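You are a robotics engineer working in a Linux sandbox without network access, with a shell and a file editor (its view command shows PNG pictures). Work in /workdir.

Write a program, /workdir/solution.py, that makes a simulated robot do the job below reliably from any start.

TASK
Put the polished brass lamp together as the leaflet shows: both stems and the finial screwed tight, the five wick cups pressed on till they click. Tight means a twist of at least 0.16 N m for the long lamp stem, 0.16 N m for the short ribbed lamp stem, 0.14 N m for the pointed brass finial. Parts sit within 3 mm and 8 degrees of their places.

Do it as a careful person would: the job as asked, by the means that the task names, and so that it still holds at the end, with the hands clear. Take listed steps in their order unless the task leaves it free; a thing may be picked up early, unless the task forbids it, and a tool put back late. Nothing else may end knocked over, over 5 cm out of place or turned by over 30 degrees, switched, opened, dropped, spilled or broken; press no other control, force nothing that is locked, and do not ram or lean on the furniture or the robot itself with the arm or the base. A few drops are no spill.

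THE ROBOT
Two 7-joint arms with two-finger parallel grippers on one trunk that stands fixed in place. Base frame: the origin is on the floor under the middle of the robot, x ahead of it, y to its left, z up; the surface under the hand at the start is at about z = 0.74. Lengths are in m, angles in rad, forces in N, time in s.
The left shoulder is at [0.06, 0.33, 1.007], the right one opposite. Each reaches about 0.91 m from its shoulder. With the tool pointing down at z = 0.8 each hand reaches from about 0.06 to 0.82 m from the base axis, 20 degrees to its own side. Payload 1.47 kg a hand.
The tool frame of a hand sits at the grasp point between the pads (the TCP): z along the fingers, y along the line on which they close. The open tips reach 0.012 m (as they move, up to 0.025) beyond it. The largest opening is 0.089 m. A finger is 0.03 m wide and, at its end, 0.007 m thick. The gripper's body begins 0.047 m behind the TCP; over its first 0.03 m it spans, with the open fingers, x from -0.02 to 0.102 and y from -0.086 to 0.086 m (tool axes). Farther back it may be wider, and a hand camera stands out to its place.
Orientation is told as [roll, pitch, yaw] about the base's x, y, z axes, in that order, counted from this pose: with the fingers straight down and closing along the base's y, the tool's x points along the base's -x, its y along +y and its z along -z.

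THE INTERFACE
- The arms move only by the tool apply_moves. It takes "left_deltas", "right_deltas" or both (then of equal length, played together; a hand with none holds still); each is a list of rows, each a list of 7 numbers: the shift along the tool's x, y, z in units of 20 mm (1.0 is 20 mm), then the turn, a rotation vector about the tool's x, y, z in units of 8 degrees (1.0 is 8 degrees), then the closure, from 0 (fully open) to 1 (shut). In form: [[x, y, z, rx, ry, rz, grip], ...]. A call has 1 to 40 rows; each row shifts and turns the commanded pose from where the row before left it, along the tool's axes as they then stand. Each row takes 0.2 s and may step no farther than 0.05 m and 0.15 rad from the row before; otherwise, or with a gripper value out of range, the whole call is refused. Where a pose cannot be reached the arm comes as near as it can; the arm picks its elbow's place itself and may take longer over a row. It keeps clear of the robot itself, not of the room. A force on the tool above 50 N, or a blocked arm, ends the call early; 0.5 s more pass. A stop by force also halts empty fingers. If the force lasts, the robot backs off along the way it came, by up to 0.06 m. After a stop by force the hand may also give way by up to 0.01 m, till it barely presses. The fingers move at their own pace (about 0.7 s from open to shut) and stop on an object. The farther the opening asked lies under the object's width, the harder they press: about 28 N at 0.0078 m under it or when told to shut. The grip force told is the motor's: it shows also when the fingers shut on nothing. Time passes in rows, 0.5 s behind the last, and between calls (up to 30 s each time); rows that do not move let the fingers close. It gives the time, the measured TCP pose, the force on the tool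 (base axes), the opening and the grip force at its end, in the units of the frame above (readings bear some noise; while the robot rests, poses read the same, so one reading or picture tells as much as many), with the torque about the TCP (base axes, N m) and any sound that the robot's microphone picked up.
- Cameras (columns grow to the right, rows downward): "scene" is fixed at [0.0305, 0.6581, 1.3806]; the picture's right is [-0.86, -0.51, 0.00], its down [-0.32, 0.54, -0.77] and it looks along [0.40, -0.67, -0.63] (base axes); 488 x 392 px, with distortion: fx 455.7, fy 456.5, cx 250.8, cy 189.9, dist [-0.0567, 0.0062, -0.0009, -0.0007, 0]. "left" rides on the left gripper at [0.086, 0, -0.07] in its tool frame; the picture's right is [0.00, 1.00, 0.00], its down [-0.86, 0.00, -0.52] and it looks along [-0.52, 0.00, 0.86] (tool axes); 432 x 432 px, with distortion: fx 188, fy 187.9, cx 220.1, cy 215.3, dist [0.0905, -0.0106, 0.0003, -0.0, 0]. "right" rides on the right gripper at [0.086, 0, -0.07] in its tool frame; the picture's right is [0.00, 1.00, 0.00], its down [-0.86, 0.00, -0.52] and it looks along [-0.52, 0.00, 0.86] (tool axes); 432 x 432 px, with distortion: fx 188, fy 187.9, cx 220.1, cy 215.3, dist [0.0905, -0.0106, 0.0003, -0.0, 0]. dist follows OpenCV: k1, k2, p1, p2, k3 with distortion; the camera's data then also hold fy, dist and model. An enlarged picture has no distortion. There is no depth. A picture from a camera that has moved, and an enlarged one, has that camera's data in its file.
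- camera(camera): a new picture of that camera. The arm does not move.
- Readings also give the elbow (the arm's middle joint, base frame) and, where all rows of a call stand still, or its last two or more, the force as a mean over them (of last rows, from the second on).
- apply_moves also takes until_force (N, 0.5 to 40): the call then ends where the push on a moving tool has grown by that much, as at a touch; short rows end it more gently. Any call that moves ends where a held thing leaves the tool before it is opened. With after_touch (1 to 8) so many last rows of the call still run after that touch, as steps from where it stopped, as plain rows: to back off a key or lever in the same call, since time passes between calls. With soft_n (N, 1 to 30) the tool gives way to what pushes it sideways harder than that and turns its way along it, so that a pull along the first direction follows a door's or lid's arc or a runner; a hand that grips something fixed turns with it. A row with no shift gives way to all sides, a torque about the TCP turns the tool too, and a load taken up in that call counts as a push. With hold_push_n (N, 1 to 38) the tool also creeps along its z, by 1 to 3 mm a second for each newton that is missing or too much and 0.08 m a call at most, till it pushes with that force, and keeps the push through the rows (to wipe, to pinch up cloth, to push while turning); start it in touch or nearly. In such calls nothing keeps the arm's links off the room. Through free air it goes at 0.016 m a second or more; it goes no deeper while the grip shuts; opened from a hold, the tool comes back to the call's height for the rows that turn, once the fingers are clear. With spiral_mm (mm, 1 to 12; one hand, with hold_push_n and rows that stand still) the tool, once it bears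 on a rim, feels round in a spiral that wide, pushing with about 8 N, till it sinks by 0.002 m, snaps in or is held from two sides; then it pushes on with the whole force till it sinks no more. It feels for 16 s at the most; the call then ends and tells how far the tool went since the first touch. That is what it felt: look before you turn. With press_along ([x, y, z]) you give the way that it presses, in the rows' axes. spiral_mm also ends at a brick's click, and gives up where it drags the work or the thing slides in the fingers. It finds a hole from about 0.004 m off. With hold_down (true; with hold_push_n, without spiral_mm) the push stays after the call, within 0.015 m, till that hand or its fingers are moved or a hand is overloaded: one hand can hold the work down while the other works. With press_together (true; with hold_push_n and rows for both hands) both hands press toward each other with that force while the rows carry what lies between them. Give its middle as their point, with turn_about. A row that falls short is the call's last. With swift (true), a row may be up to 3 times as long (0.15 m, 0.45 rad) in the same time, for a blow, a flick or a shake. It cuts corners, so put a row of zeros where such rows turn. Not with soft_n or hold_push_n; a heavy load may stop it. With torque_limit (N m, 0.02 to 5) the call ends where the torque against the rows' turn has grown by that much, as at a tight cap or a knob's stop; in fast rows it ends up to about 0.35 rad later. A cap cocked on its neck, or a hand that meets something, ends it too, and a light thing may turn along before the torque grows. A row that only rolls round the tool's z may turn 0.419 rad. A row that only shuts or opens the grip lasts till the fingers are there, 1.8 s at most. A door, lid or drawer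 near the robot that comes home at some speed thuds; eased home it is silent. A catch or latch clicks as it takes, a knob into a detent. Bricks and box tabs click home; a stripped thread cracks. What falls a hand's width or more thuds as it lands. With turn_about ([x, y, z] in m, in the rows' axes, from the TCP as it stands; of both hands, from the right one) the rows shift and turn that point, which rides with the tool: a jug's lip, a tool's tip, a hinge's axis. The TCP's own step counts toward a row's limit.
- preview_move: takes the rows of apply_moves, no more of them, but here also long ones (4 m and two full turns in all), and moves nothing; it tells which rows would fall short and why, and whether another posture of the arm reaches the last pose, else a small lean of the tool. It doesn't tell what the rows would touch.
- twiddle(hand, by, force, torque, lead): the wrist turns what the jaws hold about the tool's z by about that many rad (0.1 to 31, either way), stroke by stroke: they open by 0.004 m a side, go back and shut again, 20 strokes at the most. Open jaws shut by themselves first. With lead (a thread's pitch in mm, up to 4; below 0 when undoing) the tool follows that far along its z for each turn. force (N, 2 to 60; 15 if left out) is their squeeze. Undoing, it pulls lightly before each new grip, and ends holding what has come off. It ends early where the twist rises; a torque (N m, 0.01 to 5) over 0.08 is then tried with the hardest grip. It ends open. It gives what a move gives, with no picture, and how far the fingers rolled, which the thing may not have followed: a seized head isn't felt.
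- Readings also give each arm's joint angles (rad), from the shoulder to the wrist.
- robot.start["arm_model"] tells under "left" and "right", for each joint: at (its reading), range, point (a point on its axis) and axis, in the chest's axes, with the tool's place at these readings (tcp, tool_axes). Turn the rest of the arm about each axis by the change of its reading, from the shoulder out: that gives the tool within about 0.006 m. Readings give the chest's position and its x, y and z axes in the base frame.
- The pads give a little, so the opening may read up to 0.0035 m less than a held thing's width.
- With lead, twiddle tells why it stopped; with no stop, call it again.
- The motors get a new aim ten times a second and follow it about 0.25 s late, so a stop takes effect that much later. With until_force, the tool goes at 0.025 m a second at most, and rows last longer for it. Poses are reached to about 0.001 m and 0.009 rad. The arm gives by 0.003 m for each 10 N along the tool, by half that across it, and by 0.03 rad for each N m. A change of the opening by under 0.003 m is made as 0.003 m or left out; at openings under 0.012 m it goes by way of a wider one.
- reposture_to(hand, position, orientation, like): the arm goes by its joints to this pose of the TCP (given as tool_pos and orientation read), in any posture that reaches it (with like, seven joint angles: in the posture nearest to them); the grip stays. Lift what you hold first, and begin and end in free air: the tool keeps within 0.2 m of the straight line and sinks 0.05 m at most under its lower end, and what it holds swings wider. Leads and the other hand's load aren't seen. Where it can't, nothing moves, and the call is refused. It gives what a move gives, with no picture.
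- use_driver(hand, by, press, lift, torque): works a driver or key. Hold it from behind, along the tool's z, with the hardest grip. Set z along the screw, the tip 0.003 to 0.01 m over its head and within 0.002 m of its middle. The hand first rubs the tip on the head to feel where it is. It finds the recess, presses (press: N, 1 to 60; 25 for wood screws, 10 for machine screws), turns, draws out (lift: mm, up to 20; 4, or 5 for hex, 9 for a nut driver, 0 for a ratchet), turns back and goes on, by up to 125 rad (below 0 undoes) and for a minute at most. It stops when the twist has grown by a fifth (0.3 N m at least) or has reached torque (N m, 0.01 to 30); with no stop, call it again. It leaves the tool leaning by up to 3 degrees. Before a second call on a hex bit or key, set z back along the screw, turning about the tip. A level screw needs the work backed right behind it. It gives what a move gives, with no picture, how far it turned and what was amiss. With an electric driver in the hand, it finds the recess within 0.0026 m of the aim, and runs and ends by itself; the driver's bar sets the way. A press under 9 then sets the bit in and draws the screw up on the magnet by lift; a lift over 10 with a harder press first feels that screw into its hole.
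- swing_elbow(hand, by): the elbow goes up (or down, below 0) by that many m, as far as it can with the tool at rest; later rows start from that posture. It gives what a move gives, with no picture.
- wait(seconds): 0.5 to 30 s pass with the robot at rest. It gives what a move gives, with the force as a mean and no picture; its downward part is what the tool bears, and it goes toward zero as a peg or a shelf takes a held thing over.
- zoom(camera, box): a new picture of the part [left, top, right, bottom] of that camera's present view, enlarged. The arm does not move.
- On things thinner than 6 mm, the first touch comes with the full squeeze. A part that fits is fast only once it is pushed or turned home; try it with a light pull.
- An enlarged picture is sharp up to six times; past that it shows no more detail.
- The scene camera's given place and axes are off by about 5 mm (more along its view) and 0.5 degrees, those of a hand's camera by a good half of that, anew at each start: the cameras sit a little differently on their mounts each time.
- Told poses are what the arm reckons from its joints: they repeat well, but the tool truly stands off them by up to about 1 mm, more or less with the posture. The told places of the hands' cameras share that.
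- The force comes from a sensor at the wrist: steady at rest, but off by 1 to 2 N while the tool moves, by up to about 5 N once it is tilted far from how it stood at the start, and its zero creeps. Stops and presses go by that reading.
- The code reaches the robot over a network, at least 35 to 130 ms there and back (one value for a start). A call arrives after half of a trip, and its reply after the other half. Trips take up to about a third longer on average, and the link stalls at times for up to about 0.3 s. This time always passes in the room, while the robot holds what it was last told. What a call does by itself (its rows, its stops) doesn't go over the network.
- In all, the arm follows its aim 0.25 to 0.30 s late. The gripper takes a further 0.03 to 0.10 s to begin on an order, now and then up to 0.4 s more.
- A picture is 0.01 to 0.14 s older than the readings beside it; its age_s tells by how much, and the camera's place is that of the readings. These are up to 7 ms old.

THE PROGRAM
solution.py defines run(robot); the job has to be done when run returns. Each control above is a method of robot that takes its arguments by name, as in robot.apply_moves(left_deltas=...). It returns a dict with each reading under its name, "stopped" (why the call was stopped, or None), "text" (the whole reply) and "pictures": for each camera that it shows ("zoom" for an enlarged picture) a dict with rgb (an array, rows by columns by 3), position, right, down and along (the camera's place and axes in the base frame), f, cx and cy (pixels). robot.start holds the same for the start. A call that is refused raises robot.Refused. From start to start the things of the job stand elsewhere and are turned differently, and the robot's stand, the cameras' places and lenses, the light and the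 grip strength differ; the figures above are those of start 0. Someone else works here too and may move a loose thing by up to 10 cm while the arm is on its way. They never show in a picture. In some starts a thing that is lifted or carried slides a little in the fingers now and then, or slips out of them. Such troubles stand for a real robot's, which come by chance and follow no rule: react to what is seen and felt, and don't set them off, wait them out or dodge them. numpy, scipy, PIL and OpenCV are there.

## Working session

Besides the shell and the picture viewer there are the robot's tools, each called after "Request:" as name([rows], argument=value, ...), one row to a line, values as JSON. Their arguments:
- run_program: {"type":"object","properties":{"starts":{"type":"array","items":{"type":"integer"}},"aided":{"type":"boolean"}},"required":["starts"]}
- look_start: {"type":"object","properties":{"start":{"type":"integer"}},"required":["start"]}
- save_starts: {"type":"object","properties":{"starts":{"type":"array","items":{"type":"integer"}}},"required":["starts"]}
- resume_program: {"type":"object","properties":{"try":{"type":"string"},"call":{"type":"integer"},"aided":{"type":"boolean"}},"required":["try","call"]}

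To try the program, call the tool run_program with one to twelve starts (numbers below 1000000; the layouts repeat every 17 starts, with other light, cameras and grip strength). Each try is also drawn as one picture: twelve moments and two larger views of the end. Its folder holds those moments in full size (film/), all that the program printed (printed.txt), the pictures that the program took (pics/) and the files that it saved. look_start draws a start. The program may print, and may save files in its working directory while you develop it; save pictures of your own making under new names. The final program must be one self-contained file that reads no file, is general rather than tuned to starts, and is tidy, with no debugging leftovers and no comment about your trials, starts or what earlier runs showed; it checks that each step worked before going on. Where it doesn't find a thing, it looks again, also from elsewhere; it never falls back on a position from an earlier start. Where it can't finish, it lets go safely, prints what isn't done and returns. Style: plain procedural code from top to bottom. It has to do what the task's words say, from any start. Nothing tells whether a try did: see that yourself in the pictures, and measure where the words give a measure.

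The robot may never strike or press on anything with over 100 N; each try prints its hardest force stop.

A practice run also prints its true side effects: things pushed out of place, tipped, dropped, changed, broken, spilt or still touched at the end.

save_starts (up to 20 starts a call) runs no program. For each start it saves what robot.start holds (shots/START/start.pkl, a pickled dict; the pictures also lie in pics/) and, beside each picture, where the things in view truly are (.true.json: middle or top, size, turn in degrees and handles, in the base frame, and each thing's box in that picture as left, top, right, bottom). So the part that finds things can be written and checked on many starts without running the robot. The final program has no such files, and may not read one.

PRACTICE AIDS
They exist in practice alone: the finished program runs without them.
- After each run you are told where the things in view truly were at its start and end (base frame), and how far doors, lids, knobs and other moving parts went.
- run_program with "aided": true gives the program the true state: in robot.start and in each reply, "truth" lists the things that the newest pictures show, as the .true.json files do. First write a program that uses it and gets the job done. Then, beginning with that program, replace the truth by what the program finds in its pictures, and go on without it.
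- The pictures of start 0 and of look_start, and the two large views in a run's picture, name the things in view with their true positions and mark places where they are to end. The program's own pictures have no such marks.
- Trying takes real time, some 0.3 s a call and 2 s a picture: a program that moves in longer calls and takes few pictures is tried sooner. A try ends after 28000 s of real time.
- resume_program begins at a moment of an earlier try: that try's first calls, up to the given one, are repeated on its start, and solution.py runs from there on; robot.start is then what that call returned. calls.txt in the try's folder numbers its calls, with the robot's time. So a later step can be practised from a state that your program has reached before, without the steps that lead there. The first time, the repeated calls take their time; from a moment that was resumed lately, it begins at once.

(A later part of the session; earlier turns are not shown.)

Request:
run_program(starts=[102,107,110,111,112,114,115,116,117,118], aided=true)

```text
start 102: the program ran to its end; ended at 1467 s after 1124 calls; force stops 0; side effects: none; picture: runs/019_start102/film.png
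truly, at the start (base frame, m): wide drip dish middle [0.513, 0.258, 0.762], turned -38.0 degrees; brass bead middle [0.327, 0.107, 0.762], turned 6.0 degrees; five-armed lamp ring middle [0.299, 0.243, 0.764], turned 110.0 degrees; brass bead middle [0.368, -0.093, 0.762], turned -164.0 degrees; five-lipped oil bowl middle [0.513, -0.204, 0.763], turned 94.0 degrees; long lamp stem middle [0.423, 0.115, 0.766], turned -80.0 degrees; short ribbed lamp stem middle [0.44, -0.091, 0.766], turned -21.0 degrees; small wick cup middle [0.235, -0.302, 0.765], turned -6.0 degrees; small wick cup middle [0.492, -0.12, 0.765], turned 150.0 degrees; small wick cup middle [0.266, -0.193, 0.765], turned -99.0 degrees; small wick cup middle [0.477, -0.333, 0.755], turned -129.0 degrees; small wick cup middle [0.429, -0.185, 0.765], turned 26.0 degrees; pointed brass finial middle [0.326, -0.382, 0.754], turned 32.0 degrees; brass lamp foot middle [0.429, 0.01, 0.799], turned 90.0 degrees; brass lamp leaflet middle [0.722, -0.152, 0.873], turned -92.0 degrees; red felt board middle [0.389, 0.01, 0.746], turned -90.0 degrees
truly, at the end (base frame, m): wide drip dish middle [0.438, 0.022, 0.808], turned -47.0 degrees; brass bead middle [0.437, 0.023, 0.942], turned -3.0 degrees; five-armed lamp ring middle [0.431, 0.023, 0.92], turned 88.0 degrees; brass bead middle [0.437, 0.022, 0.828], turned -174.0 degrees; five-lipped oil bowl middle [0.437, 0.022, 1.008], turned 87.0 degrees; long lamp stem middle [0.437, 0.022, 0.899], turned -65.0 degrees; short ribbed lamp stem middle [0.437, 0.022, 0.99], turned 90.0 degrees; small wick cup middle [0.381, 0.025, 0.938], turned -142.0 degrees; small wick cup middle [0.481, -0.012, 0.938], turned 116.0 degrees; small wick cup middle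 [0.422, 0.077, 0.938], turned 8.0 degrees; small wick cup middle [0.417, -0.03, 0.938], turned 143.0 degrees; small wick cup middle [0.483, 0.054, 0.938], turned 61.0 degrees; pointed brass finial middle [0.437, 0.022, 1.047], turned -78.0 degrees
The lamp is put together.

start 107: the program ran to its end; ended at 1429 s after 1240 calls; force stops 0; side effects: none; picture: runs/019_start107/film.png
truly, at the start (base frame, m): wide drip dish middle [0.586, 0.247, 0.762], turned -13.0 degrees; brass bead middle [0.355, 0.128, 0.762], turned 164.0 degrees; five-armed lamp ring middle [0.349, 0.243, 0.764], turned 110.0 degrees; brass bead middle [0.338, -0.031, 0.762], turned 9.0 degrees; five-lipped oil bowl middle [0.492, -0.332, 0.759], turned 127.0 degrees; long lamp stem middle [0.475, 0.142, 0.767], turned 21.0 degrees; short ribbed lamp stem middle [0.638, -0.081, 0.754], turned -28.0 degrees; small wick cup middle [0.291, 0.045, 0.765], turned 17.0 degrees; small wick cup middle [0.331, -0.096, 0.765], turned -117.0 degrees; small wick cup middle [0.363, -0.334, 0.755], turned -135.0 degrees; small wick cup middle [0.31, -0.154, 0.765], turned 165.0 degrees; small wick cup middle [0.3, -0.225, 0.765], turned 88.0 degrees; pointed brass finial middle [0.42, -0.15, 0.765], turned 36.0 degrees; brass lamp leaflet middle [0.77, -0.26, 0.873], turned -87.0 degrees; brass lamp foot middle [0.479, 0.01, 0.799], turned 90.0 degrees; red felt board middle [0.439, 0.01, 0.746], turned -90.0 degrees
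truly, at the end (base frame, m): wide drip dish middle [0.506, 0.006, 0.808], turned -40.0 degrees; brass bead middle [0.506, 0.007, 0.942], turned 149.0 degrees; five-armed lamp ring middle [0.501, 0.009, 0.92], turned 69.0 degrees; brass bead middle [0.506, 0.006, 0.828], turned -16.0 degrees; five-lipped oil bowl middle [0.505, 0.007, 1.008], turned 139.0 degrees; long lamp stem middle [0.506, 0.007, 0.899], turned 177.0 degrees; short ribbed lamp stem middle [0.506, 0.007, 0.99], turned -116.0 degrees; small wick cup middle [0.537, -0.04, 0.938], turned -40.0 degrees; small wick cup middle [0.56, 0.022, 0.938], turned -140.0 degrees; small wick cup middle [0.454, 0.027, 0.938], turned 68.0 degrees; small wick cup middle [0.509, 0.063, 0.938], turned -114.0 degrees; small wick cup middle [0.471, -0.037, 0.938], turned -38.0 degrees; pointed brass finial middle [0.506, 0.007, 1.047], turned 53.0 degrees
Trying again: the dish slipped out of the fingers
The lamp is put together.

start 110: the program ran to its end; ended at 1924 s after 1707 calls; force stops 0; side effects: none; picture: runs/019_start110/film.png
truly, at the start (base frame, m): wide drip dish middle [0.491, 0.278, 0.762], turned 138.0 degrees; brass bead middle [0.543, 0.085, 0.762], turned 8.0 degrees; five-armed lamp ring middle [0.299, 0.243, 0.764], turned 110.0 degrees; brass bead middle [0.404, -0.11, 0.762], turned 90.0 degrees; five-lipped oil bowl middle [0.516, -0.332, 0.759], turned -25.0 degrees; long lamp stem middle [0.319, 0.079, 0.766], turned 43.0 degrees; short ribbed lamp stem middle [0.287, -0.111, 0.766], turned 174.0 degrees; small wick cup middle [0.294, -0.05, 0.765], turned 90.0 degrees; small wick cup middle [0.236, -0.066, 0.765], turned 50.0 degrees; small wick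 cup middle [0.54, -0.227, 0.765], turned -135.0 degrees; small wick cup middle [0.38, -0.19, 0.765], turned 39.0 degrees; small wick cup middle [0.562, -0.165, 0.755], turned -91.0 degrees; pointed brass finial middle [0.38, -0.354, 0.753], turned -58.0 degrees; brass lamp foot middle [0.429, 0.01, 0.799], turned 90.0 degrees; red felt board middle [0.389, 0.01, 0.746], turned -90.0 degrees; brass lamp leaflet middle [0.734, -0.263, 0.873], turned -100.0 degrees
truly, at the end (base frame, m): wide drip dish middle [0.428, 0.014, 0.808], turned 127.0 degrees; brass bead middle [0.429, 0.013, 0.943], turned 20.0 degrees; five-armed lamp ring middle [0.424, 0.011, 0.921], turned 116.0 degrees; brass bead middle [0.429, 0.013, 0.828], turned 60.0 degrees; five-lipped oil bowl middle [0.516, -0.332, 0.759], turned -25.0 degrees; long lamp stem middle [0.429, 0.013, 0.9], turned 96.0 degrees; short ribbed lamp stem middle [0.429, 0.013, 0.99], turned -36.0 degrees; small wick cup middle [0.48, 0.188, 0.765], turned 75.0 degrees; small wick cup middle [0.484, 0.003, 0.938], turned 40.0 degrees; small wick cup middle [0.54, -0.227, 0.765], turned -135.0 degrees; small wick cup middle [0.455, 0.062, 0.939], turned -4.0 degrees; small wick cup middle [0.394, -0.15, 0.765], turned -2.0 degrees
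Trying again: the cup slipped out of the fingers
Trying again: the short did not go on
Trying again: the short slipped out of the fingers
Trying again: the cup slipped out of the fingers
Trying again: the cup slipped out of the fingers
Trying again: the cup did not go on
Trying again: the cup did not go on
Trying again: the cup did not go on
Trying again: the cup did not go on
Trying again: the cup did not go on
Trying again: the cup did not go on
Trying again: the cup did not go on
Trying again: the cup did not go on
Not finished: the cup did not go on. Still to be put on: cup, cup, cup, cup, bowl, finial

start 111: the program ran to its end; ended at 1677 s after 1711 calls; force stops 0; side effects: none; picture: runs/019_start111/film.png
truly, at the start (base frame, m): wide drip dish middle [0.477, 0.236, 0.762], turned 86.0 degrees; brass bead middle [0.32, 0.169, 0.762], turned 10.0 degrees; five-armed lamp ring middle [0.31, 0.33, 0.764], turned -52.0 degrees; brass bead middle [0.257, 0.006, 0.762], turned 173.0 degrees; five-lipped oil bowl middle [0.514, -0.29, 0.763], turned 154.0 degrees; long lamp stem middle [0.552, 0.131, 0.767], turned -10.0 degrees; short ribbed lamp stem middle [0.375, -0.101, 0.766], turned 90.0 degrees; small wick cup middle [0.236, -0.072, 0.765], turned 63.0 degrees; small wick cup middle [0.252, 0.055, 0.765], turned 2.0 degrees; small wick cup middle [0.404, -0.162, 0.765], turned -87.0 degrees; small wick cup middle [0.373, -0.284, 0.765], turned 92.0 degrees; small wick cup middle [0.546, -0.137, 0.765], turned 40.0 degrees; pointed brass finial middle [0.25, -0.144, 0.765], turned -27.0 degrees; brass lamp foot middle [0.429, 0.01, 0.799], turned 90.0 degrees; red felt board middle [0.389, 0.01, 0.746], turned -90.0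 degrees
truly, at the end (base frame, m): wide drip dish middle [0.43, 0.011, 0.808], turned 84.0 degrees; brass bead middle [0.43, 0.01, 0.942], turned 11.0 degrees; five-armed lamp ring middle [0.427, 0.015, 0.92], turned 28.0 degrees; brass bead middle [0.43, 0.011, 0.828], turned 171.0 degrees; five-lipped oil bowl middle [0.514, -0.29, 0.763], turned 154.0 degrees; long lamp stem middle [0.43, 0.01, 0.899], turned -162.0 degrees; short ribbed lamp stem middle [0.43, 0.01, 0.99], turned -71.0 degrees; small wick cup middle [0.421, -0.045, 0.938], turned -2.0 degrees; small wick cup middle [0.404, 0.06, 0.938], turned 33.0 degrees; small wick cup middle [0.445, -0.016, 0.816], turned -149.0 degrees; small wick cup middle [0.469, 0.05, 0.938], turned 136.0 degrees; small wick cup middle [0.48, -0.015, 0.938], turned 4.0 degrees; pointed brass finial middle [0.288, -0.121, 0.78], turned 62.0 degrees
Trying again: the cup did not click
Trying again: the cup is missing
Trying again: the cup is missing
Trying again: the cup is missing
Trying again: the cup is missing
Trying again: the cup is missing
Trying again: the cup is missing
Trying again: the cup is missing
Trying again: the cup is missing
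Not finished: the cup is missing. Still to be put on: cup, bowl, finial

start 112: the program ran to its end; ended at 1320 s after 1067 calls; force stops 0; side effects: none; picture: runs/019_start112/film.png
truly, at the start (base frame, m): wide drip dish middle [0.609, 0.293, 0.76], turned 19.0 degrees; brass bead middle [0.587, 0.067, 0.762], turned 80.0 degrees; five-armed lamp ring middle [0.358, 0.358, 0.764], turned -74.0 degrees; brass bead middle [0.553, -0.054, 0.762], turned -1.0 degrees; five-lipped oil bowl middle [0.565, -0.218, 0.763], turned -32.0 degrees; long lamp stem middle [0.62, 0.163, 0.756], turned 39.0 degrees; short ribbed lamp stem middle [0.607, -0.072, 0.757], turned -84.0 degrees; small wick cup middle [0.344, 0.0, 0.765], turned 90.0 degrees; small wick cup middle [0.284, -0.055, 0.765], turned -90.0 degrees; small wick cup middle [0.456, -0.202, 0.765], turned 21.0 degrees; small wick cup middle [0.466, -0.282, 0.754], turned -114.0 degrees; small wick cup middle [0.314, -0.268, 0.765], turned 21.0 degrees; pointed brass finial middle [0.39, -0.26, 0.766], turned -59.0 degrees; brass lamp leaflet middle [0.743, -0.19, 0.873], turned -90.0 degrees; brass lamp foot middle [0.479, 0.06, 0.799], turned 90.0 degrees; red felt board middle [0.439, 0.06, 0.746], turned -90.0 degrees
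truly, at the end (base frame, m): wide drip dish middle [0.48, 0.058, 0.808], turned 16.0 degrees; brass bead middle [0.48, 0.058, 0.828], turned 79.0 degrees; five-armed lamp ring middle [0.485, 0.06, 0.92], turned -57.0 degrees; brass bead middle [0.481, 0.057, 0.942], turned -2.0 degrees; five-lipped oil bowl middle [0.48, 0.057, 1.008], turned -57.0 degrees; long lamp stem middle [0.48, 0.058, 0.899], turned 57.0 degrees; short ribbed lamp stem middle [0.48, 0.058, 0.99], turned 99.0 degrees; small wick cup middle [0.527, 0.088, 0.938], turned 118.0 degrees; small wick cup middle [0.524, 0.022, 0.938], turned -123.0 degrees; small wick cup middle [0.46, 0.005, 0.938], turned -90.0 degrees; small wick cup middle [0.425, 0.06, 0.938], turned 69.0 degrees; small wick cup middle [0.466, 0.111, 0.938], turned 122.0 degrees; pointed brass finial middle [0.48, 0.058, 1.047], turned 27.0 degrees
The lamp is put together.

start 114: the program ran to its end; ended at 1512 s after 1186 calls; force stops 0; side effects: none; picture: runs/019_start114/film.png
truly, at the start (base frame, m): wide drip dish middle [0.54, 0.258, 0.762], turned -108.0 degrees; brass bead middle [0.394, 0.085, 0.762], turned 90.0 degrees; five-armed lamp ring middle [0.348, 0.213, 0.764], turned 50.0 degrees; brass bead middle [0.295, 0.023, 0.762], turned 17.0 degrees; five-lipped oil bowl middle [0.516, -0.237, 0.763], turned 18.0 degrees; long lamp stem middle [0.523, 0.074, 0.767], turned -11.0 degrees; short ribbed lamp stem middle [0.559, -0.153, 0.766], turned -50.0 degrees; small wick cup middle [0.287, -0.1, 0.765], turned -45.0 degrees; small wick cup middle [0.425, -0.147, 0.765], turned -159.0 degrees; small wick cup middle [0.314, -0.212, 0.765], turned 126.0 degrees; small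 wick cup middle [0.374, -0.385, 0.753], turned 103.0 degrees; small wick cup middle [0.513, -0.398, 0.753], turned -18.0 degrees; pointed brass finial middle [0.61, -0.434, 0.754], turned 122.0 degrees; brass lamp foot middle [0.479, -0.04, 0.799], turned 90.0 degrees; red felt board middle [0.439, -0.04, 0.746], turned -90.0 degrees; brass lamp leaflet middle [0.756, -0.239, 0.873], turned -89.0 degrees
truly, at the end (base frame, m): wide drip dish middle [0.48, -0.038, 0.808], turned -112.0 degrees; brass bead middle [0.48, -0.037, 0.828], turned 88.0 degrees; five-armed lamp ring middle [0.479, -0.033, 0.92], turned 21.0 degrees; brass bead middle [0.481, -0.038, 0.942], turned 17.0 degrees; five-lipped oil bowl middle [0.481, -0.037, 1.008], turned 20.0 degrees; long lamp stem middle [0.48, -0.038, 0.899], turned 111.0 degrees; short ribbed lamp stem middle [0.48, -0.038, 0.99], turned -19.0 degrees; small wick cup middle [0.524, -0.003, 0.938], turned -15.0 degrees; small wick cup middle [0.527, -0.068, 0.938], turned 150.0 degrees; small wick cup middle [0.46, 0.014, 0.938], turned -150.0 degrees
The lamp is put together.

start 115: the program ran to its end; ended at 1728 s after 2065 calls; force stops 0; side effects: sa short is still touched; picture: runs/019_start115/film.png
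truly, at the start (base frame, m): wide drip dish middle [0.565, 0.126, 0.759], turned -177.0 degrees; brass bead middle [0.364, 0.014, 0.762], turned 46.0 degrees; five-armed lamp ring middle [0.299, 0.143, 0.764], turned 110.0 degrees; brass bead middle [0.533, -0.189, 0.762], turned -41.0 degrees; five-lipped oil bowl middle [0.529, -0.347, 0.763], turned 175.0 degrees; long lamp stem middle [0.333, -0.099, 0.766], turned 2.0 degrees; short ribbed lamp stem middle [0.238, -0.112, 0.766], turned -52.0 degrees; small wick cup middle [0.284, -0.023, 0.765], turned 180.0 degrees; small wick cup middle [0.3, -0.163, 0.765], turned -65.0 degrees; small wick cup middle [0.379, -0.448, 0.753], turned -176.0 degrees; small wick cup middle [0.264, -0.435, 0.753], turned -66.0 degrees; small wick cup middle [0.357, -0.39, 0.765], turned 178.0 degrees; pointed brass finial middle [0.347, -0.27, 0.766], turned 28.0 degrees; brass lamp foot middle [0.429, -0.09, 0.799], turned 90.0 degrees; red felt board middle [0.389, -0.09, 0.746], turned -90.0 degrees; brass lamp leaflet middle [0.72, -0.378, 0.873], turned -90.0 degrees
truly, at the end (base frame, m): wide drip dish middle [0.428, -0.091, 0.808], turned 180.0 degrees; brass bead middle [0.428, -0.091, 0.828], turned 39.0 degrees; five-armed lamp ring middle [0.423, -0.091, 0.921], turned 96.0 degrees; brass bead middle [0.429, -0.091, 0.942], turned -41.0 degrees; five-lipped oil bowl middle [0.529, -0.347, 0.763], turned 175.0 degrees; long lamp stem middle [0.428, -0.091, 0.9], turned -111.0 degrees; short ribbed lamp stem middle [0.172, -0.094, 0.746], turned -2.0 degrees; small wick cup middle [0.264, -0.003, 0.765], turned -180.0 degrees; small wick cup middle [0.456, -0.268, 0.765], turned -65.0 degrees; small wick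 cup middle [0.379, -0.448, 0.753], turned -176.0 degrees; small wick cup middle [0.264, -0.435, 0.753], turned -66.0 degrees; small wick cup middle [0.357, -0.39, 0.765], turned 178.0 degrees; pointed brass finial middle [0.359, -0.29, 0.78], turned 131.0 degrees
Trying again: the short slipped out of the fingers
Trying again: the fingers missed the ring
Trying again: something new lies beside the ring
Trying again: the short is missing
Trying again: the short is missing
Trying again: the short is missing
Trying again: the short is missing
Trying again: the short is missing
Trying again: the short is missing
Trying again: the short is missing
Trying again: the short is missing
Not finished: the short is missing. Still to be put on: short, cup, cup, cup, cup, cup, bowl, finial

start 116: the program ran to its end; ended at 1474 s after 1132 calls; force stops 0; side effects: none; picture: runs/019_start116/film.png
truly, at the start (base frame, m): wide drip dish middle [0.608, 0.246, 0.76], turned -29.0 degrees; brass bead middle [0.482, 0.217, 0.762], turned 118.0 degrees; five-armed lamp ring middle [0.399, 0.337, 0.764], turned -179.0 degrees; brass bead middle [0.408, -0.08, 0.762], turned -163.0 degrees; five-lipped oil bowl middle [0.543, -0.268, 0.763], turned 179.0 degrees; long lamp stem middle [0.342, 0.071, 0.767], turned 172.0 degrees; short ribbed lamp stem middle [0.661, -0.084, 0.754], turned 155.0 degrees; small wick cup middle [0.294, -0.126, 0.765], turned -179.0 degrees; small wick cup middle [0.298, -0.235, 0.765], turned 128.0 degrees; small wick cup middle [0.526, -0.083, 0.765], turned -93.0 degrees; small wick cup middle [0.446, -0.19, 0.765], turned 158.0 degrees; small wick cup middle [0.393, -0.265, 0.765], turned 73.0 degrees; pointed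 brass finial middle [0.335, -0.289, 0.754], turned -91.0 degrees; brass lamp foot middle [0.479, 0.06, 0.799], turned 90.0 degrees; red felt board middle [0.439, 0.06, 0.746], turned -90.0 degrees
truly, at the end (base frame, m): wide drip dish middle [0.49, 0.068, 0.808], turned -50.0 degrees; brass bead middle [0.489, 0.068, 0.942], turned 103.0 degrees; five-armed lamp ring middle [0.487, 0.063, 0.92], turned 155.0 degrees; brass bead middle [0.49, 0.069, 0.828], turned 171.0 degrees; five-lipped oil bowl middle [0.489, 0.069, 1.008], turned 155.0 degrees; long lamp stem middle [0.49, 0.068, 0.899], turned -166.0 degrees; short ribbed lamp stem middle [0.49, 0.068, 0.99], turned 61.0 degrees; small wick cup middle [0.434, 0.075, 0.938], turned 85.0 degrees; small wick cup middle [0.538, 0.095, 0.938], turned 160.0 degrees; small wick cup middle [0.53, 0.03, 0.938], turned -146.0 degrees; small wick cup middle [0.465, 0.017, 0.938], turned 79.0 degrees; small wick cup middle [0.479, 0.123, 0.938], turned 21.0 degrees; pointed brass finial middle [0.49, 0.068, 1.047], turned 145.0 degrees
Trying again: the finial slipped out of the fingers
Trying again: the bead slipped out of the fingers
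The lamp is put together.

start 117: the program ran to its end; ended at 1401 s after 1083 calls; force stops 0; side effects: none; picture: runs/019_start117/film.png
truly, at the start (base frame, m): wide drip dish middle [0.487, 0.274, 0.762], turned 3.0 degrees; brass bead middle [0.309, 0.1, 0.762], turned -78.0 degrees; five-armed lamp ring middle [0.307, 0.34, 0.764], turned 47.0 degrees; brass bead middle [0.233, -0.048, 0.762], turned 71.0 degrees; five-lipped oil bowl middle [0.522, -0.217, 0.763], turned -165.0 degrees; long lamp stem middle [0.545, 0.071, 0.765], turned -26.0 degrees; short ribbed lamp stem middle [0.247, 0.171, 0.766], turned 25.0 degrees; small wick cup middle [0.246, 0.054, 0.765], turned 180.0 degrees; small wick cup middle [0.481, -0.074, 0.765], turned 23.0 degrees; small wick cup middle [0.332, -0.312, 0.753], turned 40.0 degrees; small wick cup middle [0.265, -0.297, 0.753], turned 58.0 degrees; small wick cup middle [0.305, -0.235, 0.765], turned -136.0 degrees; pointed brass finial middle [0.261, -0.126, 0.766], turned 29.0 degrees; brass lamp foot middle [0.429, 0.06, 0.799], turned 90.0 degrees; red felt board middle [0.389, 0.06, 0.746], turned -90.0 degrees; brass lamp leaflet middle [0.721, -0.115, 0.873], turned -91.0 degrees
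truly, at the end (base frame, m): wide drip dish middle [0.431, 0.082, 0.808], turned -14.0 degrees; brass bead middle [0.431, 0.082, 0.828], turned -93.0 degrees; five-armed lamp ring middle [0.431, 0.088, 0.92], turned -3.0 degrees; brass bead middle [0.431, 0.082, 0.942], turned 60.0 degrees; five-lipped oil bowl middle [0.43, 0.082, 1.008], turned -148.0 degrees; long lamp stem middle [0.43, 0.082, 0.899], turned -163.0 degrees; short ribbed lamp stem middle [0.43, 0.082, 0.99], turned 86.0 degrees; small wick cup middle [0.461, 0.035, 0.938], turned 142.0 degrees; small wick cup middle [0.485, 0.096, 0.938], turned 64.0 degrees; small wick cup middle [0.395, 0.039, 0.938], turned -84.0 degrees; small wick cup middle [0.379, 0.103, 0.938], turned -151.0 degrees; small wick cup middle [0.434, 0.138, 0.938], turned -47.0 degrees; pointed brass finial middle [0.43, 0.082, 1.047], turned 74.0 degrees
The lamp is put together.

start 118: the program ran to its end; ended at 1335 s after 1102 calls; force stops 0; side effects: none; picture: runs/019_start118/film.png
truly, at the start (base frame, m): wide drip dish middle [0.612, 0.242, 0.759], turned 101.0 degrees; brass bead middle [0.374, 0.021, 0.762], turned -74.0 degrees; five-armed lamp ring middle [0.351, 0.265, 0.764], turned 107.0 degrees; brass bead middle [0.298, -0.118, 0.762], turned -23.0 degrees; five-lipped oil bowl middle [0.439, -0.258, 0.763], turned 175.0 degrees; long lamp stem middle [0.411, 0.131, 0.767], turned 38.0 degrees; short ribbed lamp stem middle [0.572, -0.121, 0.766], turned -98.0 degrees; small wick cup middle [0.292, -0.058, 0.765], turned -108.0 degrees; small wick cup middle [0.369, -0.066, 0.765], turned -109.0 degrees; small wick cup middle [0.32, -0.351, 0.753], turned -174.0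 degrees; small wick cup middle [0.523, -0.154, 0.765], turned -168.0 degrees; small wick cup middle [0.422, -0.351, 0.753], turned 172.0 degrees; pointed brass finial middle [0.366, -0.292, 0.765], turned 126.0 degrees; brass lamp foot middle [0.479, 0.01, 0.799], turned 90.0 degrees; red felt board middle [0.439, 0.01, 0.746], turned -90.0 degrees
truly, at the end (base frame, m): wide drip dish middle [0.459, 0.031, 0.808], turned 72.0 degrees; brass bead middle [0.459, 0.03, 0.828], turned -105.0 degrees; five-armed lamp ring middle [0.454, 0.033, 0.92], turned 57.0 degrees; brass bead middle [0.459, 0.029, 0.942], turned -67.0 degrees; five-lipped oil bowl middle [0.459, 0.029, 1.008], turned -159.0 degrees; long lamp stem middle [0.459, 0.029, 0.899], turned -91.0 degrees; short ribbed lamp stem middle [0.459, 0.029, 0.99], turned 59.0 degrees; small wick cup middle [0.515, 0.033, 0.938], turned -101.0 degrees; small wick cup middle [0.416, -0.006, 0.938], turned 147.0 degrees; small wick cup middle [0.412, 0.06, 0.938], turned -26.0 degrees; small wick cup middle [0.479, -0.022, 0.938], turned 109.0 degrees; small wick cup middle [0.473, 0.084, 0.938], turned -131.0 degrees; pointed brass finial middle [0.459, 0.029, 1.047], turned -143.0 degrees
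Trying again: the fingers missed the cup
The lamp is put together.
```

```bash
cd /workdir/dev; awk '/PUT bead True/{n++} n>=2' ../runs/019_start110/dev.txt | grep -v " twist \| stroke \| absence \| reposture" | cut -c1-190 | head -110
```

```text
794/650 PUT bead True
798/655 lamp [0.9 -0.3] yaw 0.038 m 0.909 0.572 abs 0.003 ERR[0.3 1.9 0.6] t0/0
803/658 PICK right short [0.312 -0.148 0.788] t 0
810/664 close [-0.5 -0.8 0] ax 0.001 m 0.918 0.117 abs 0.002 ERR[-0.2 0 -0.5] t0/0
820/671 gripped 27.2  [-0 -0.6 -0.1] [0.3 -1.6 -0.1]
830/681 load [0.1 0 1] ax [-0 0] m 1 0.02 abs 0 ERR[0.2 -0.8 -2.4] t1/1 was ERR[0.3 -0.8 -1.4] t1/1
830/681 load [-0.2 0 2.3] ax [-0.036 0.001] m 1 0.02 abs 0 ERR[1.7 -1.3 -3.7] t2/1 was ERR[0.3 -0.8 -1.4] t1/1
830/682 lamp [-1.4 -2.3] yaw 0.001 m 0.965 0.496 abs 0.001 ERR[-0.9 -0.1 0.3] t0/0
834/684 lowered 7.5 of 8 [0.4 0.2] [0.7 -0.9 -0.5]
844/688 pull False 3.1 [0.3 -0.7 -1.7]
850/690 PUT short False
852/694 load [0 0.1 0.8] ax [-0 -0] m 1 0.002 abs 0 ERR[2.8 -0.2 -1.2] t0/5 was ERR[2.8 -0.2 -0.4] t0/5
852/694 load [11.4 -0 3.7] ax [-0.228 0] m 0.714 0.008 abs 0 ERR[-0.1 -0.6 -5.1] t13/5 was ERR[2.8 -0.2 -0.4] t0/5
852/695 lamp [-0.7 0.4] yaw -0.01 m 0.971 0.543 abs 0.001 ERR[-0.6 -0.8 0.4] t0/0
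858/700 lowered 7.5 of 8 [0.5 -0.2] [0.7 -0.7 -1.9]
869/704 pull False 3 [0.3 -0.5 -2]
875/706 PUT short False
877/710 load [0 0 0.3] ax [-0 -0] m 0 0 abs 0 ERR[2.2 -0 -1.3] t1/5 was ERR[2.2 -0 -1] t1/5
877/710 load [14 -0.7 1.7] ax [-0.274 0.005] m 0.714 0.008 abs 0.001 ERR[-1.5 -1 -4.2] t15/5 was ERR[2.2 -0 -1] t1/5
877/711 lamp [-0.3 0.1] yaw -0.001 m 0.975 0.518 abs 0.001 ERR[-1 0.3 0.2] t0/0
882/715 lowered 8.2 of 8 [0.8 -0.3] [1.4 -0.1 -2.9]
893/719 pull False 3.8 [0.3 -0.4 -2]
899/721 PUT short False
901/725 load [-0 -0 0] ax [-0 -0] m 0 0 abs 0 ERR[3.6 0.2 -0.1] t1/6 was ERR[3.6 0.2 -0.1] t1/6
901/725 load [14.4 -0.5 1.1] ax [-0.292 0.004] m 1 0.012 abs 0 ERR[0.1 -0.6 -2.8] t17/6 was ERR[3.6 0.2 -0.1] t1/6
901/726 lamp [-2.5 0.1] yaw -0.01 m 0.986 0.537 abs 0.001 ERR[-1.3 0.4 0.3] t0/0
907/731 lowered 7.8 of 8 [-0.3 -0.2] [0 -0.8 -0.8]
919/736 pull False 4.1 [0.2 -0.5 -2.1]
925/738 PUT short False
925/738 RETRY the short did not go on
927/745 lamp [0.2 1.2] yaw -0.002 m 0.926 0.524 abs 0 ERR[-1.1 0.6 -0] t0/0
927/746 load [0.1 0.1 1.7] ax [-0 -0] m 0.889 0.024 abs 0 ERR[2.9 -2.2 -3.1] t0/5 was ERR[2.9 -2.4 -1.4] t0/5
927/746 load [-1.2 0.2 4.1] ax [0.009 -0.001] m 1 0.024 abs 0 ERR[3.7 -2.8 -5.5] t1/5 was ERR[2.9 -2.4 -1.4] t0/5
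927/747 SET DOWN [0.264 0.092 0.751] (-0.785, [-0.007 0.002 0]) 0
934/751 load [0.1 -0 2] ax [-0 0] m 1 0.027 abs 0 ERR[3.1 -2.3 -1.8] t0/5 was ERR[3.1 -2.3 0.2] t0/5
934/751 load [-1 0 3.9] ax [0.023 -0] m 1 0.027 abs 0 ERR[3.2 -2.4 -3.7] t1/5 was ERR[3.1 -2.3 0.2] t0/5
937/754 down True [-0 -0.2 -0.6]
952/762 PICK left short [0.264 0.092 0.788] t 0
959/768 close [-1.7 2.8 0] ax 0.001 m 0.843 0.112 abs 0.006 ERR[-0.8 0.6 -0.5] t0/0
966/772 gripped 27.6  [0.1 -0.1 -0.3] [-1.3 -0.8 0.8]
968/775 SOUND (thud)
971/778 RETRY the short slipped out of the fingers
980/797 lamp [0.6 0.3] yaw -0.032 m 0.946 0.526 abs 0.005 ERR[-0.5 0.9 0.2] t0/0
980/797 stock ((short, [0.251 0.043 0.765], 93, False, 0.866)) missing ()
980/797 PICK left short [0.251 0.043 0.765] t 1.63 s 1.19 1 d 0.009 0.006
991/803 close [0.7 -0.2 0.1] ax 0.023 m 0.903 0.153 abs 0.001 ERR[0.1 1.8 -0.5] t95/93
1001/810 gripped 27.6  [0.4 0.6 -0.4] [-1 -1.7 0.8]
1004/814 load [0.2 0.1 -0.6] ax [-0.01 0.001] m 0.906 0.044 abs 0.045 ERR[-0.5 -1.3 1.2] t92/92 was ERR[-0.3 -0.8 -0.2] t94/92
1004/814 load [-0.8 0.1 0.2] ax [-0.008 0.001] m 0.939 0.046 abs 0.046 ERR[-0.2 -0.1 0.8] t92/92 was ERR[-0.3 -0.8 -0.2] t94/92
1004/815 SET DOWN [0.264 0.092 0.751] (1.18, [-0.002 1.16 0]) 0
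1009/819 load [0.1 0.2 -0.8] ax [-0.002 0] m 0.96 0.036 abs 0.001 ERR[-0.2 1.4 1.1] t0/0 was ERR[-0.4 0.5 0.8] t0/0
1009/819 load [-0.6 0.3 -0.4] ax [0 0.001] m 1 0.04 abs 0.001 ERR[-0.5 1.1 0.3] t0/0 was ERR[-0.4 0.5 0.8] t0/0
1013/823 down True [0.9 0.4 1.9]
1017/826 PICK left short [0.265 0.092 0.788] t 0
1022/832 close [-0.1 0.2 0] ax 0.001 m 0.936 0.132 abs 0.001 ERR[-0.2 1.4 -0.5] t0/0
1032/839 gripped 27.6  [-0.2 0.3 0.5] [-0.9 0.2 -0.1]
1043/849 load [0.2 -0 2.6] ax [-0.001 0] m 0.895 0.026 abs 0 ERR[0.2 -1.3 -3.1] t0/0 was ERR[0.2 -1.4 -0.5] t0/0
1043/849 load [0.2 -0 3.2] ax [-0.018 0.001] m 0.944 0.026 abs 0 ERR[0.3 -1.8 -3.7] t1/0 was ERR[0.2 -1.4 -0.5] t0/0
1043/850 lamp [-0.2 1.1] yaw 0.033 m 0.951 0.492 abs 0.001 ERR[-0.8 1.8 0.6] t0/0
1047/852 lowered 5.8 of 8 [0.2 -0.2] [-0.7 0.1 0.2]
1054/853 pull True 0 [1.5 -2.3 -5.2]
1141/906 PUT short True
1147/911 lamp [0.2 1] yaw -0.036 m 0.947 0.622 abs 0 ERR[-0.4 0.9 0.4] t0/0
1147/911 PICK right cup [0.455 -0.172 0.764] t 0
1160/920 close [-1.3 -0.4 -0] ax 0 m 0.937 0.111 abs 0 ERR[-0.9 -0.5 -0.5] t0/0
1169/927 gripped 35.6  [0.6 -0.5 -0.8] [-0.6 -1.1 2.4]
1173/931 RETRY the cup slipped out of the fingers
1182/950 lamp [0.1 -1.4] yaw 0.001 m 0.899 0.495 abs 0.001 ERR[-0.3 -0.3 0.3] t0/0
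1182/950 stock ((cup, [0.393 -0.15 0.765], 178, False, 0.94)) missing ()
1182/950 PICK right cup [0.379 -0.189 0.765] t 0.001
1190/956 close [0.1 -0.3 0] ax 0.001 m 0.857 0.09 abs 0 ERR[-0.6 0.4 -0.3] t0/0
1199/962 gripped 34  [-0.3 -0.2 -0] [0.2 -0.5 -0.2]
1210/971 RETRY the cup slipped out of the fingers
1220/991 lamp [-0.4 0.4] yaw -0.007 m 0.935 0.693 abs 0 ERR[-0.6 -0.2 0.4] t0/0
1220/991 stock () missing (cup)
1252/1041 lamp [0.1 -0.4] yaw 0.001 m 0.895 1.45 abs 0.002 ERR[-0.6 -0.4 0.3] t0/0
1252/1041 stock ((cup, [0.345 0.274 0.757], 66, False, 0.299)) missing ()
1264/1045 PICK right cup [0.235 -0.065 0.765] t 0.001
1272/1051 close [0.3 -0.6 -0] ax 0 m 0.901 0.11 abs 0 ERR[-0.7 0.5 -0.3] t0/0
1282/1058 gripped 35.6  [0 -0 -0.1] [0.3 -0.3 -0.1]
1292/1067 load [0 0 0.1] ax [-0 0] m 0.778 0.01 abs 0 ERR[-0.5 -0.5 -0.4] t0/0 was ERR[-0.6 -0.5 -0.4] t0/0
1292/1067 load [0 0.1 5.7] ax [-0.105 0.002] m 0.571 0.012 abs 0 ERR[-1.8 0 -6.2] t6/0 was ERR[-0.6 -0.5 -0.4] t0/0
1292/1068 lamp [0.9 0.2] yaw 0.015 m 0.925 0.242 abs 0.017 ERR[0.3 -0.2 0.4] t0/0
1296/1070 lowered 0.7 of 8 [-0 0.3] [0.1 -0.4 0.4]
1302/1074 rim [0.8 -0.2 0.7] False
1308/1081 SOUND (snap)
1309/1081 press [1.7 -0.3 -1.5] [-3.7 0 21.5] snap 0.028
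1311/1083 PUT cup True
1315/1088 lamp [0.6 -0.1] yaw 0.014 m 0.846 0.666 abs 0.02 ERR[0.7 -0.4 0.8] t0/0
1319/1091 PICK left cup [0.648 0.067 0.752] t 0
1328/1098 close [-1.2 -0.4 0] ax 0 m 0.986 0.11 abs 0 ERR[-0.3 -0.1 -0.5] t0/0
1337/1104 gripped 36  [0.1 0 -0.1] [-0.3 -0.2 0.2]
1347/1113 load [0 0 -0.5] ax [0 -0] m 1 0.003 abs 0 ERR[-0.3 -0.6 -0.1] t0/1 was ERR[-0.4 -0.6 -0.6] t0/1
1347/1113 load [-3.1 0.2 -0.2] ax [0.192 0.001] m 0.778 0.01 abs 0 ERR[-0.8 -1.1 -0.7] t11/1 was ERR[-0.4 -0.6 -0.6] t0/1
1347/1114 lamp [-0.8 2.2] yaw 0.016 m 0.747 0.292 abs 0.008 ERR[0 1.4 0.7] t1/0
1353/1119 lowered 14.4 of 8 [0.4 -0.2] [-0.8 -0.2 1.7]
1356/1120 PUT cup False
1358/1124 load [0 0 -0.4] ax [-0 -0] m 0.4 0.003 abs 0 ERR[-0.4 -0.7 -0.4] t0/0 was ERR[-0.4 -0.7 -0.8] t0/0
1358/1124 load [-0.4 0.1 0.7] ax [-0.067 -0.002] m 0.667 0.009 abs 0 ERR[-1.3 -1.7 -1.5] t4/0 was ERR[-0.4 -0.7 -0.8] t0/0
1358/1125 lamp [-0.5 -0.3] yaw 0.001 m 0.887 0.282 abs 0.015 ERR[-0.3 1.4 0.1] t0/0
1364/1130 lowered 13.9 of 8 [0.2 -0.4] [-0.7 0.4 1.7]
1367/1131 PUT cup False
1368/1134 load [0 -0.1 -0.4] ax [-0 -0] m 0.5 0.005 abs 0 ERR[-0.2 0 0] t1/1 was ERR[-0.1 -0 -0.4] t1/1
1368/1134 load [2.2 -0.2 -0.9] ax [-0.076 -0.001] m 0.625 0.008 abs 0 ERR[0.6 1 0.5] t4/1 was ERR[-0.1 -0 -0.4] t1/1
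1368/1135 lamp [-0.3 0.2] yaw 0.022 m 0.867 0.303 abs 0.011 ERR[-0.7 1.5 0.1] t0/0
1374/1140 lowered 13.9 of 8 [-0.2 -0.1] [-1.4 -1.7 1.6]
1377/1141 PUT cup False
1379/1145 load [-0 -0 0.1] ax [-0 -0] m 0.714 0.008 abs 0 ERR[-0.8 0.1 -0.5] t0/1 was ERR[-0.8 0.1 -0.4] t0/1
1379/1145 load [1.5 -0.3 3.7] ax [-0.144 -0.003] m 0.556 0.008 abs 0 ERR[-1.3 0 -4.2] t8/1 was ERR[-0.8 0.1 -0.4] t0/1
1379/1146 lamp [0.4 0.4] yaw 0.05 m 0.884 0.287 abs 0.018 ERR[-0.2 1.9 0.1] t0/0
```

```bash
cd /workdir/dev; grep -n "MISHAP" ../runs/019_*/dev.txt; awk '/PUT short True/{n++} n>=1' ../runs/019_start111/dev.txt | grep -v " twist \| stroke \| absence \| reposture" | cut -c1-190 | grep -B12 -A8 MISHAP;  W=170 ./lg 019_start115 0 900 'load\|lamp\|twist\|stroke\|gripped\|absence\|close\|reposture\|first\|pull\|lowered\|rim\|press\|down\|spiral\|calib' | cut -c1-250 | head -50
```

```text
../runs/019_start111/dev.txt:147:847/665 MISHAP the cup did not click
793/623 lamp [0.8 -0.2] yaw -0.003 m 0.947 0.62 abs 0.001 ERR[0.3 -0.1 -0.5] t0/0
802/626 PICK right cup [0.405 -0.163 0.764] t 0.001
809/632 close [-0.5 0.3 -0] ax 0 m 0.773 0.087 abs 0 ERR[0.3 -0.4 -0.9] t0/0
820/639 gripped 35.7  [-0 -0.4 -0.3] [0.5 0.1 0.3]
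829/648 load [0.1 0 0.6] ax [0 0] m 0.833 0.015 abs 0 ERR[0.1 -0.2 -1.4] t0/1 was ERR[0 -0.2 -0.9] t0/1
829/648 load [-3.9 0.2 1.7] ax [0.213 0.001] m 0.667 0.012 abs 0 ERR[-1 0.2 -2.9] t12/1 was ERR[0 -0.2 -0.9] t0/1
829/649 lamp [2.1 -1.2] yaw -0.466 m 0.77 0.246 abs 0.051 ERR[2.3 -1.1 -0] t0/0
832/653 load [0.1 -0.1 0.2] ax [0 0] m 0.833 0.022 abs 0 ERR[0.5 -0.5 -0.9] t0/1 was ERR[0.3 -0.5 -0.8] t0/1
832/653 load [-0.1 -0.3 -0.4] ax [0.108 0] m 0.8 0.024 abs 0 ERR[1.2 -1.4 -0.4] t6/1 was ERR[0.3 -0.5 -0.8] t0/1
832/654 lamp [-0.7 0.2] yaw -0.045 m 0.829 0.262 abs 0.012 ERR[1.4 -1 -0.3] t0/0
838/658 lowered -5.1 of 8 [0.5 0.6] [0.4 -0.2 1.6]
838/659 SOUND (thud)
847/665 MISHAP the cup did not click
850/669 lamp [0.3 -0.8] yaw 0.574 m 0.872 0.642 abs 0.01 ERR[1.8 -1.6 0.1] t0/0
856/672 on seat cup 1.3 0 0.036
859/675 RETRY the cup did not click
869/695 lamp [-0.5 1.4] yaw 0.003 m 0.936 0.966 abs 0.001 ERR[1.3 -0.4 0.2] t0/0
869/695 stock () missing (cup)
899/744 lamp [-0.7 -1] yaw 0.003 m 0.904 1.77 abs 0.004 ERR[0.7 -1.2 -0.7] t0/0
899/744 stock () missing (cup)
940/797 lamp [-0.6 1.9] yaw -0.003 m 0.879 1.57 abs 0.005 ERR[0.1 0.3 0.1] t0/0
148/166 stock ((dish, [0.565 0.128 0.758], 11, False, 0.964), (bead, [0.533 -0.189 0.762], 0, True, 0.978), (bead, [0.364 0.015 0.762], 0, True, 0.977), (long, [0.333 -0.
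164/170 PICK right long [0.333 -0.098 0.766] t 1.59 s 0.993 1 d 0.012 0.006
190/188 SET DOWN [0.432 0.092 0.751] (2.75, [0 0.98 -0]) 0
203/199 PICK right cup [0.3 -0.162 0.765] t 0
227/215 SET DOWN [0.456 -0.268 0.751] (0, [0.007 0.002 -0]) 0
250/230 PICK right cup [0.284 -0.022 0.765] t 0
275/246 SET DOWN [0.264 -0.004 0.751] (-0, [-0.004 -0.002 0]) 0
285/257 PICK right short [0.238 -0.111 0.766] t 1.63 s 1.63 1 d 0.012 0
319/273 RETRY the short slipped out of the fingers
328/292 stock () missing (short)
359/341 stock () missing (short)
378/369 stock () missing (short)
416/422 stock () missing (short, cup)
416/422 PICK right finial [0.347 -0.271 0.765] t 1.57 s 0.971 1 d 0.009 0.006
446/444 SET DOWN [0.36 -0.292 0.751] (1.96, [-0.004 0.973 0]) 0
471/459 PICK left dish [0.565 0.128 0.758] t 0.194
505/483 PUT dish True
509/488 PICK left bead [0.364 0.015 0.762] t 0
537/512 PUT bead True
541/517 PICK left long [0.432 0.092 0.812] t 0
672/612 PUT long True
676/617 PICK left ring [0.304 0.146 0.763] t 0.002
694/632 RETRY the fingers missed the ring
703/651 stock ((ring, [0.316 0.094 0.764], 0, True, 0.895)) missing (short, cup)
730/700 stock () missing (short, cup)
769/753 stock ((bead, [0.263 -0.435 0.76], 34, False, 0.756)) missing (short, cup)
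788/781 stock () missing (short, cup)
805/808 stock ((cup, [0.264 -0.435 0.753], 0, True, 0.939)) missing (short)
823/835 stock ((bead, [0.533 -0.189 0.762], 0, True, 0.99)) missing (short)
833/839 PICK left ring [0.316 0.094 0.764] t 0.002
840/845 RETRY something new lies beside the ring
849/864 stock ((ring, [0.316 0.094 0.764], 0, True, 0.911), (finial, [0.184 -0.081 0.761], 56, False, 0.656)) missing (short)
```

View /workdir/runs/019_start115/film.png

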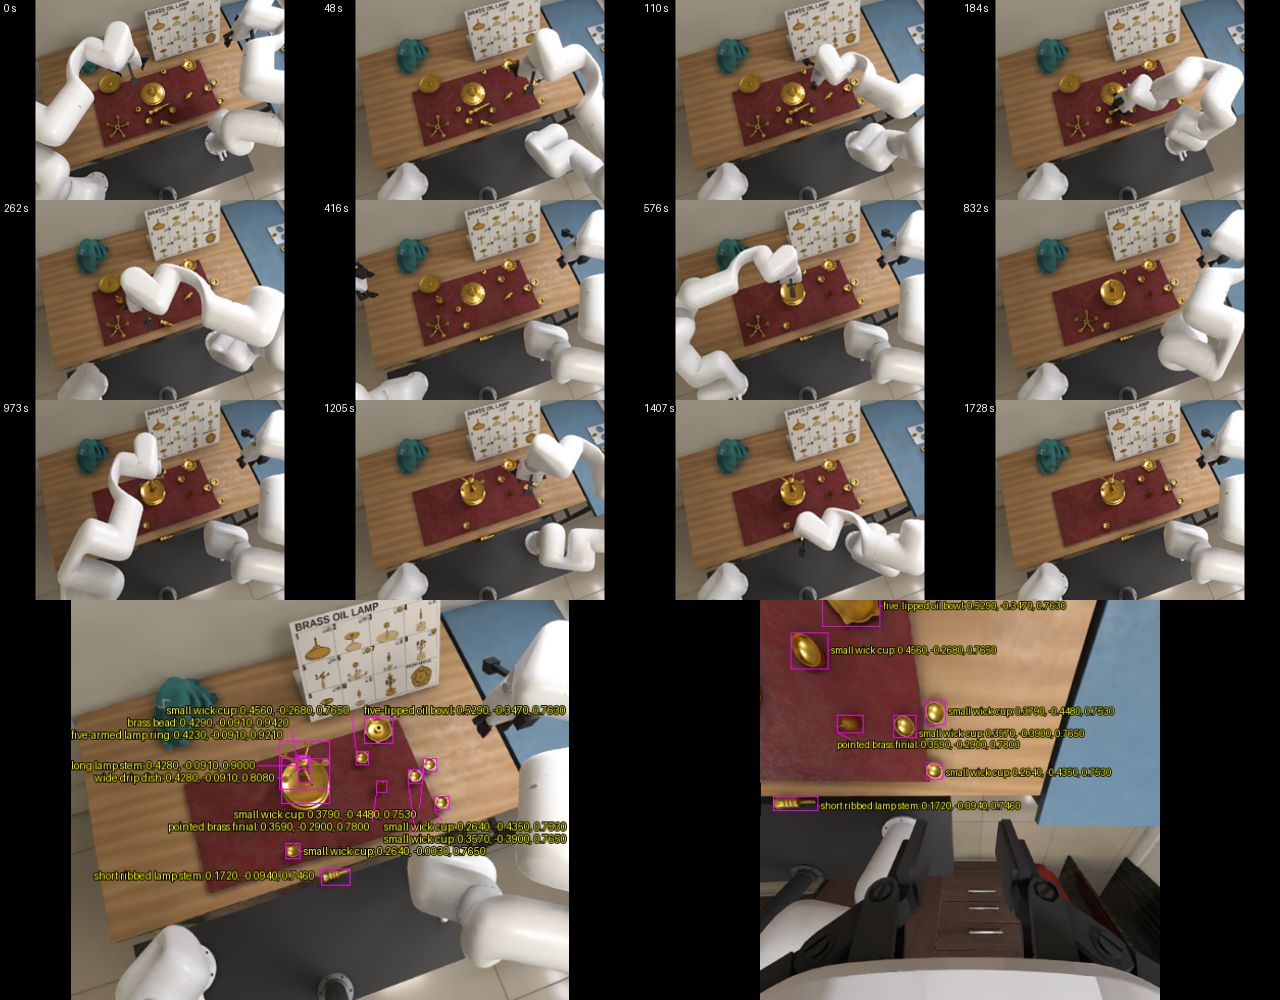

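```bash
cd /workdir/dev; grep -h END ../runs/019_*/dev.txt | tr '\n' ';'; echo; cat c10.py; python3 c10.py '01[4569]_*' | cut -c1-200
```

```text
1467/1124 END real 4034 s cpu 118 s (354504);1428/1240 END real 3848 s cpu 106 s (353148);1924/1707 END real 5111 s cpu 139 s (355996);1677/1711 END real 3876 s cpu 144 s (354060);1320/1067 END real 3526 s cpu 90 s (354052);1512/1186 END real 3967 s cpu 103 s (355900);1727/2065 END real 4311 s cpu 200 s (353308);1473/1132 END real 3895 s cpu 101 s (362432);1400/1083 END real 3799 s cpu 101 s (350588);1334/1102 END real 3704 s cpu 99 s (351332);
from replay import *
import glob,os,sys
for run in sorted(os.path.basename(p) for p in glob.glob('/workdir/runs/'+sys.argv[1])):
    L=open(f'/workdir/runs/{run}/dev.txt').read().split('\n'); ev=[]
    for l in L:
        w=l.split()
        if len(w)>1 and w[1]=='gripped': g=w[0]
        if len(w)>1 and w[1]=='PICK': pk=l
        if 'RETRY' in l and 'slipped' in l: ev.append((int(g.split('/')[1]),int(w[0].split('/')[1]),w[3],'S' if ' s ' in pk else ''))
    if not ev: continue
    Q={}
    for i,(n,k,q) in enumerate(calls(run)):
        if n=='apply_moves': Q[i]=('left' if 'left_deltas' in k else 'right',{a:b for a,b in q.items() if a!='pictures'},k)
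        if i>ev[-1][1]: break
    for a,b,kind,s in ev:
        h,q0,_=Q[max(x for x in Q if x<=a)]; _,q1,k=Q[max(x for x in Q if x<b)]; d=np.array(q1[h+'_tool_pos'])-q0[h+'_tool_pos']
        print(run[2:],kind+s,'dt %.0f'%(q1['clock']-q0['clock']),'calls',b-a,'d',d.round(2),'z %.2f'%q1[h+'_tool_pos'][2],(q1['stopped'] or '')[:70])
4_start25 longS dt 3 calls 7 d [ 0.02 -0.02  0.09] z 0.87 
4_start25 shortS dt 3 calls 6 d [-0.01  0.04  0.08] z 0.86 
4_start28 longS dt 3 calls 6 d [-0.03  0.    0.08] z 0.87 
4_start29 bead dt 1 calls 3 d [ 0.   -0.    0.02] z 0.80 
5_start32 ringS dt 3 calls 4 d [ 0.02 -0.    0.09] z 0.88 stopped in row 4 (left hand): the held thing left the tool; the comman
5_start44 ring dt 4 calls 6 d [ 0.04 -0.1   0.09] z 0.88 stopped in row 5 (left hand): the held thing left the tool; the comman
5_start45 bowl dt 6 calls 7 d [0.03 0.12 0.2 ] z 0.99 stopped in row 5 (right hand): the held thing left the tool; the comma
6_start47 finialS dt 3 calls 4 d [-0.02  0.04  0.08] z 0.86 stopped in row 4 (right hand): the held thing left the tool; the comma
6_start47 long dt 2 calls 3 d [0.   0.   0.02] z 0.86 stopped in row 3 (left hand): the held thing left the tool; the comman
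6_start47 cup dt 65 calls 42 d [-0.05  0.23  0.19] z 0.98 
6_start47 cup dt 2 calls 4 d [-0.    0.    0.02] z 0.81 stopped in row 1 (left hand): the held thing left the tool; the comman
6_start53 cup dt 6 calls 6 d [0.03 0.17 0.09] z 0.87 stopped in row 13 (right hand): the held thing left the tool; the comm
6_start56 ring dt 3 calls 4 d [0.   0.   0.09] z 0.88 stopped in row 4 (left hand): the held thing left the tool; the comman
6_start57 bead dt 3 calls 4 d [ 0.   -0.    0.09] z 0.87 stopped in row 4 (left hand): the held thing left the tool; the comman
6_start57 bead dt 2 calls 3 d [-0.    0.    0.02] z 0.80 stopped in row 3 (left hand): the held thing left the tool; the comman
6_start57 bead dt 2 calls 3 d [-0.    0.    0.02] z 0.80 stopped in row 4 (left hand): the held thing left the tool; the comman
6_start57 cup dt 2 calls 4 d [-0.   -0.    0.08] z 0.86 stopped in row 4 (right hand): the held thing left the tool; the comma
6_start58 shortS dt 6 calls 7 d [ 0.03 -0.19  0.08] z 0.87 stopped in row 12 (right hand): the held thing left the tool; the comm
6_start58 cup dt 3 calls 4 d [-0.    0.    0.09] z 0.88 stopped in row 4 (right hand): the held thing left the tool; the comma
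9_start107 dish dt 3 calls 4 d [-0.    0.    0.09] z 0.87 stopped in row 4 (left hand): the held thing left the tool; the comman
9_start110 cup dt 8 calls 9 d [0.33 0.12 0.05] z 0.84 stopped in row 4 (left hand): the held thing left the tool; the comman
9_start110 short dt 3 calls 6 d [ 0.   -0.    0.09] z 0.88 stopped in row 1 (left hand): the held thing left the tool; the comman
9_start110 cup dt 3 calls 4 d [-0.   -0.    0.09] z 0.88 stopped in row 4 (right hand): the held thing left the tool; the comma
9_start110 cup dt 10 calls 9 d [0.09 0.24 0.22] z 1.01 stopped in row 1 (right hand): the held thing left the tool; the comma
9_start115 shortS dt 1 calls 3 d [0.   0.   0.03] z 0.81 
9_start116 finialS dt 5 calls 7 d [0.07 0.1  0.08] z 0.86 stopped in row 7 (right hand): the held thing left the tool; the comma
9_start116 bead dt 4 calls 6 d [-0.   -0.    0.13] z 0.91 stopped in row 2 (left hand): the held thing left the tool; the comman
```

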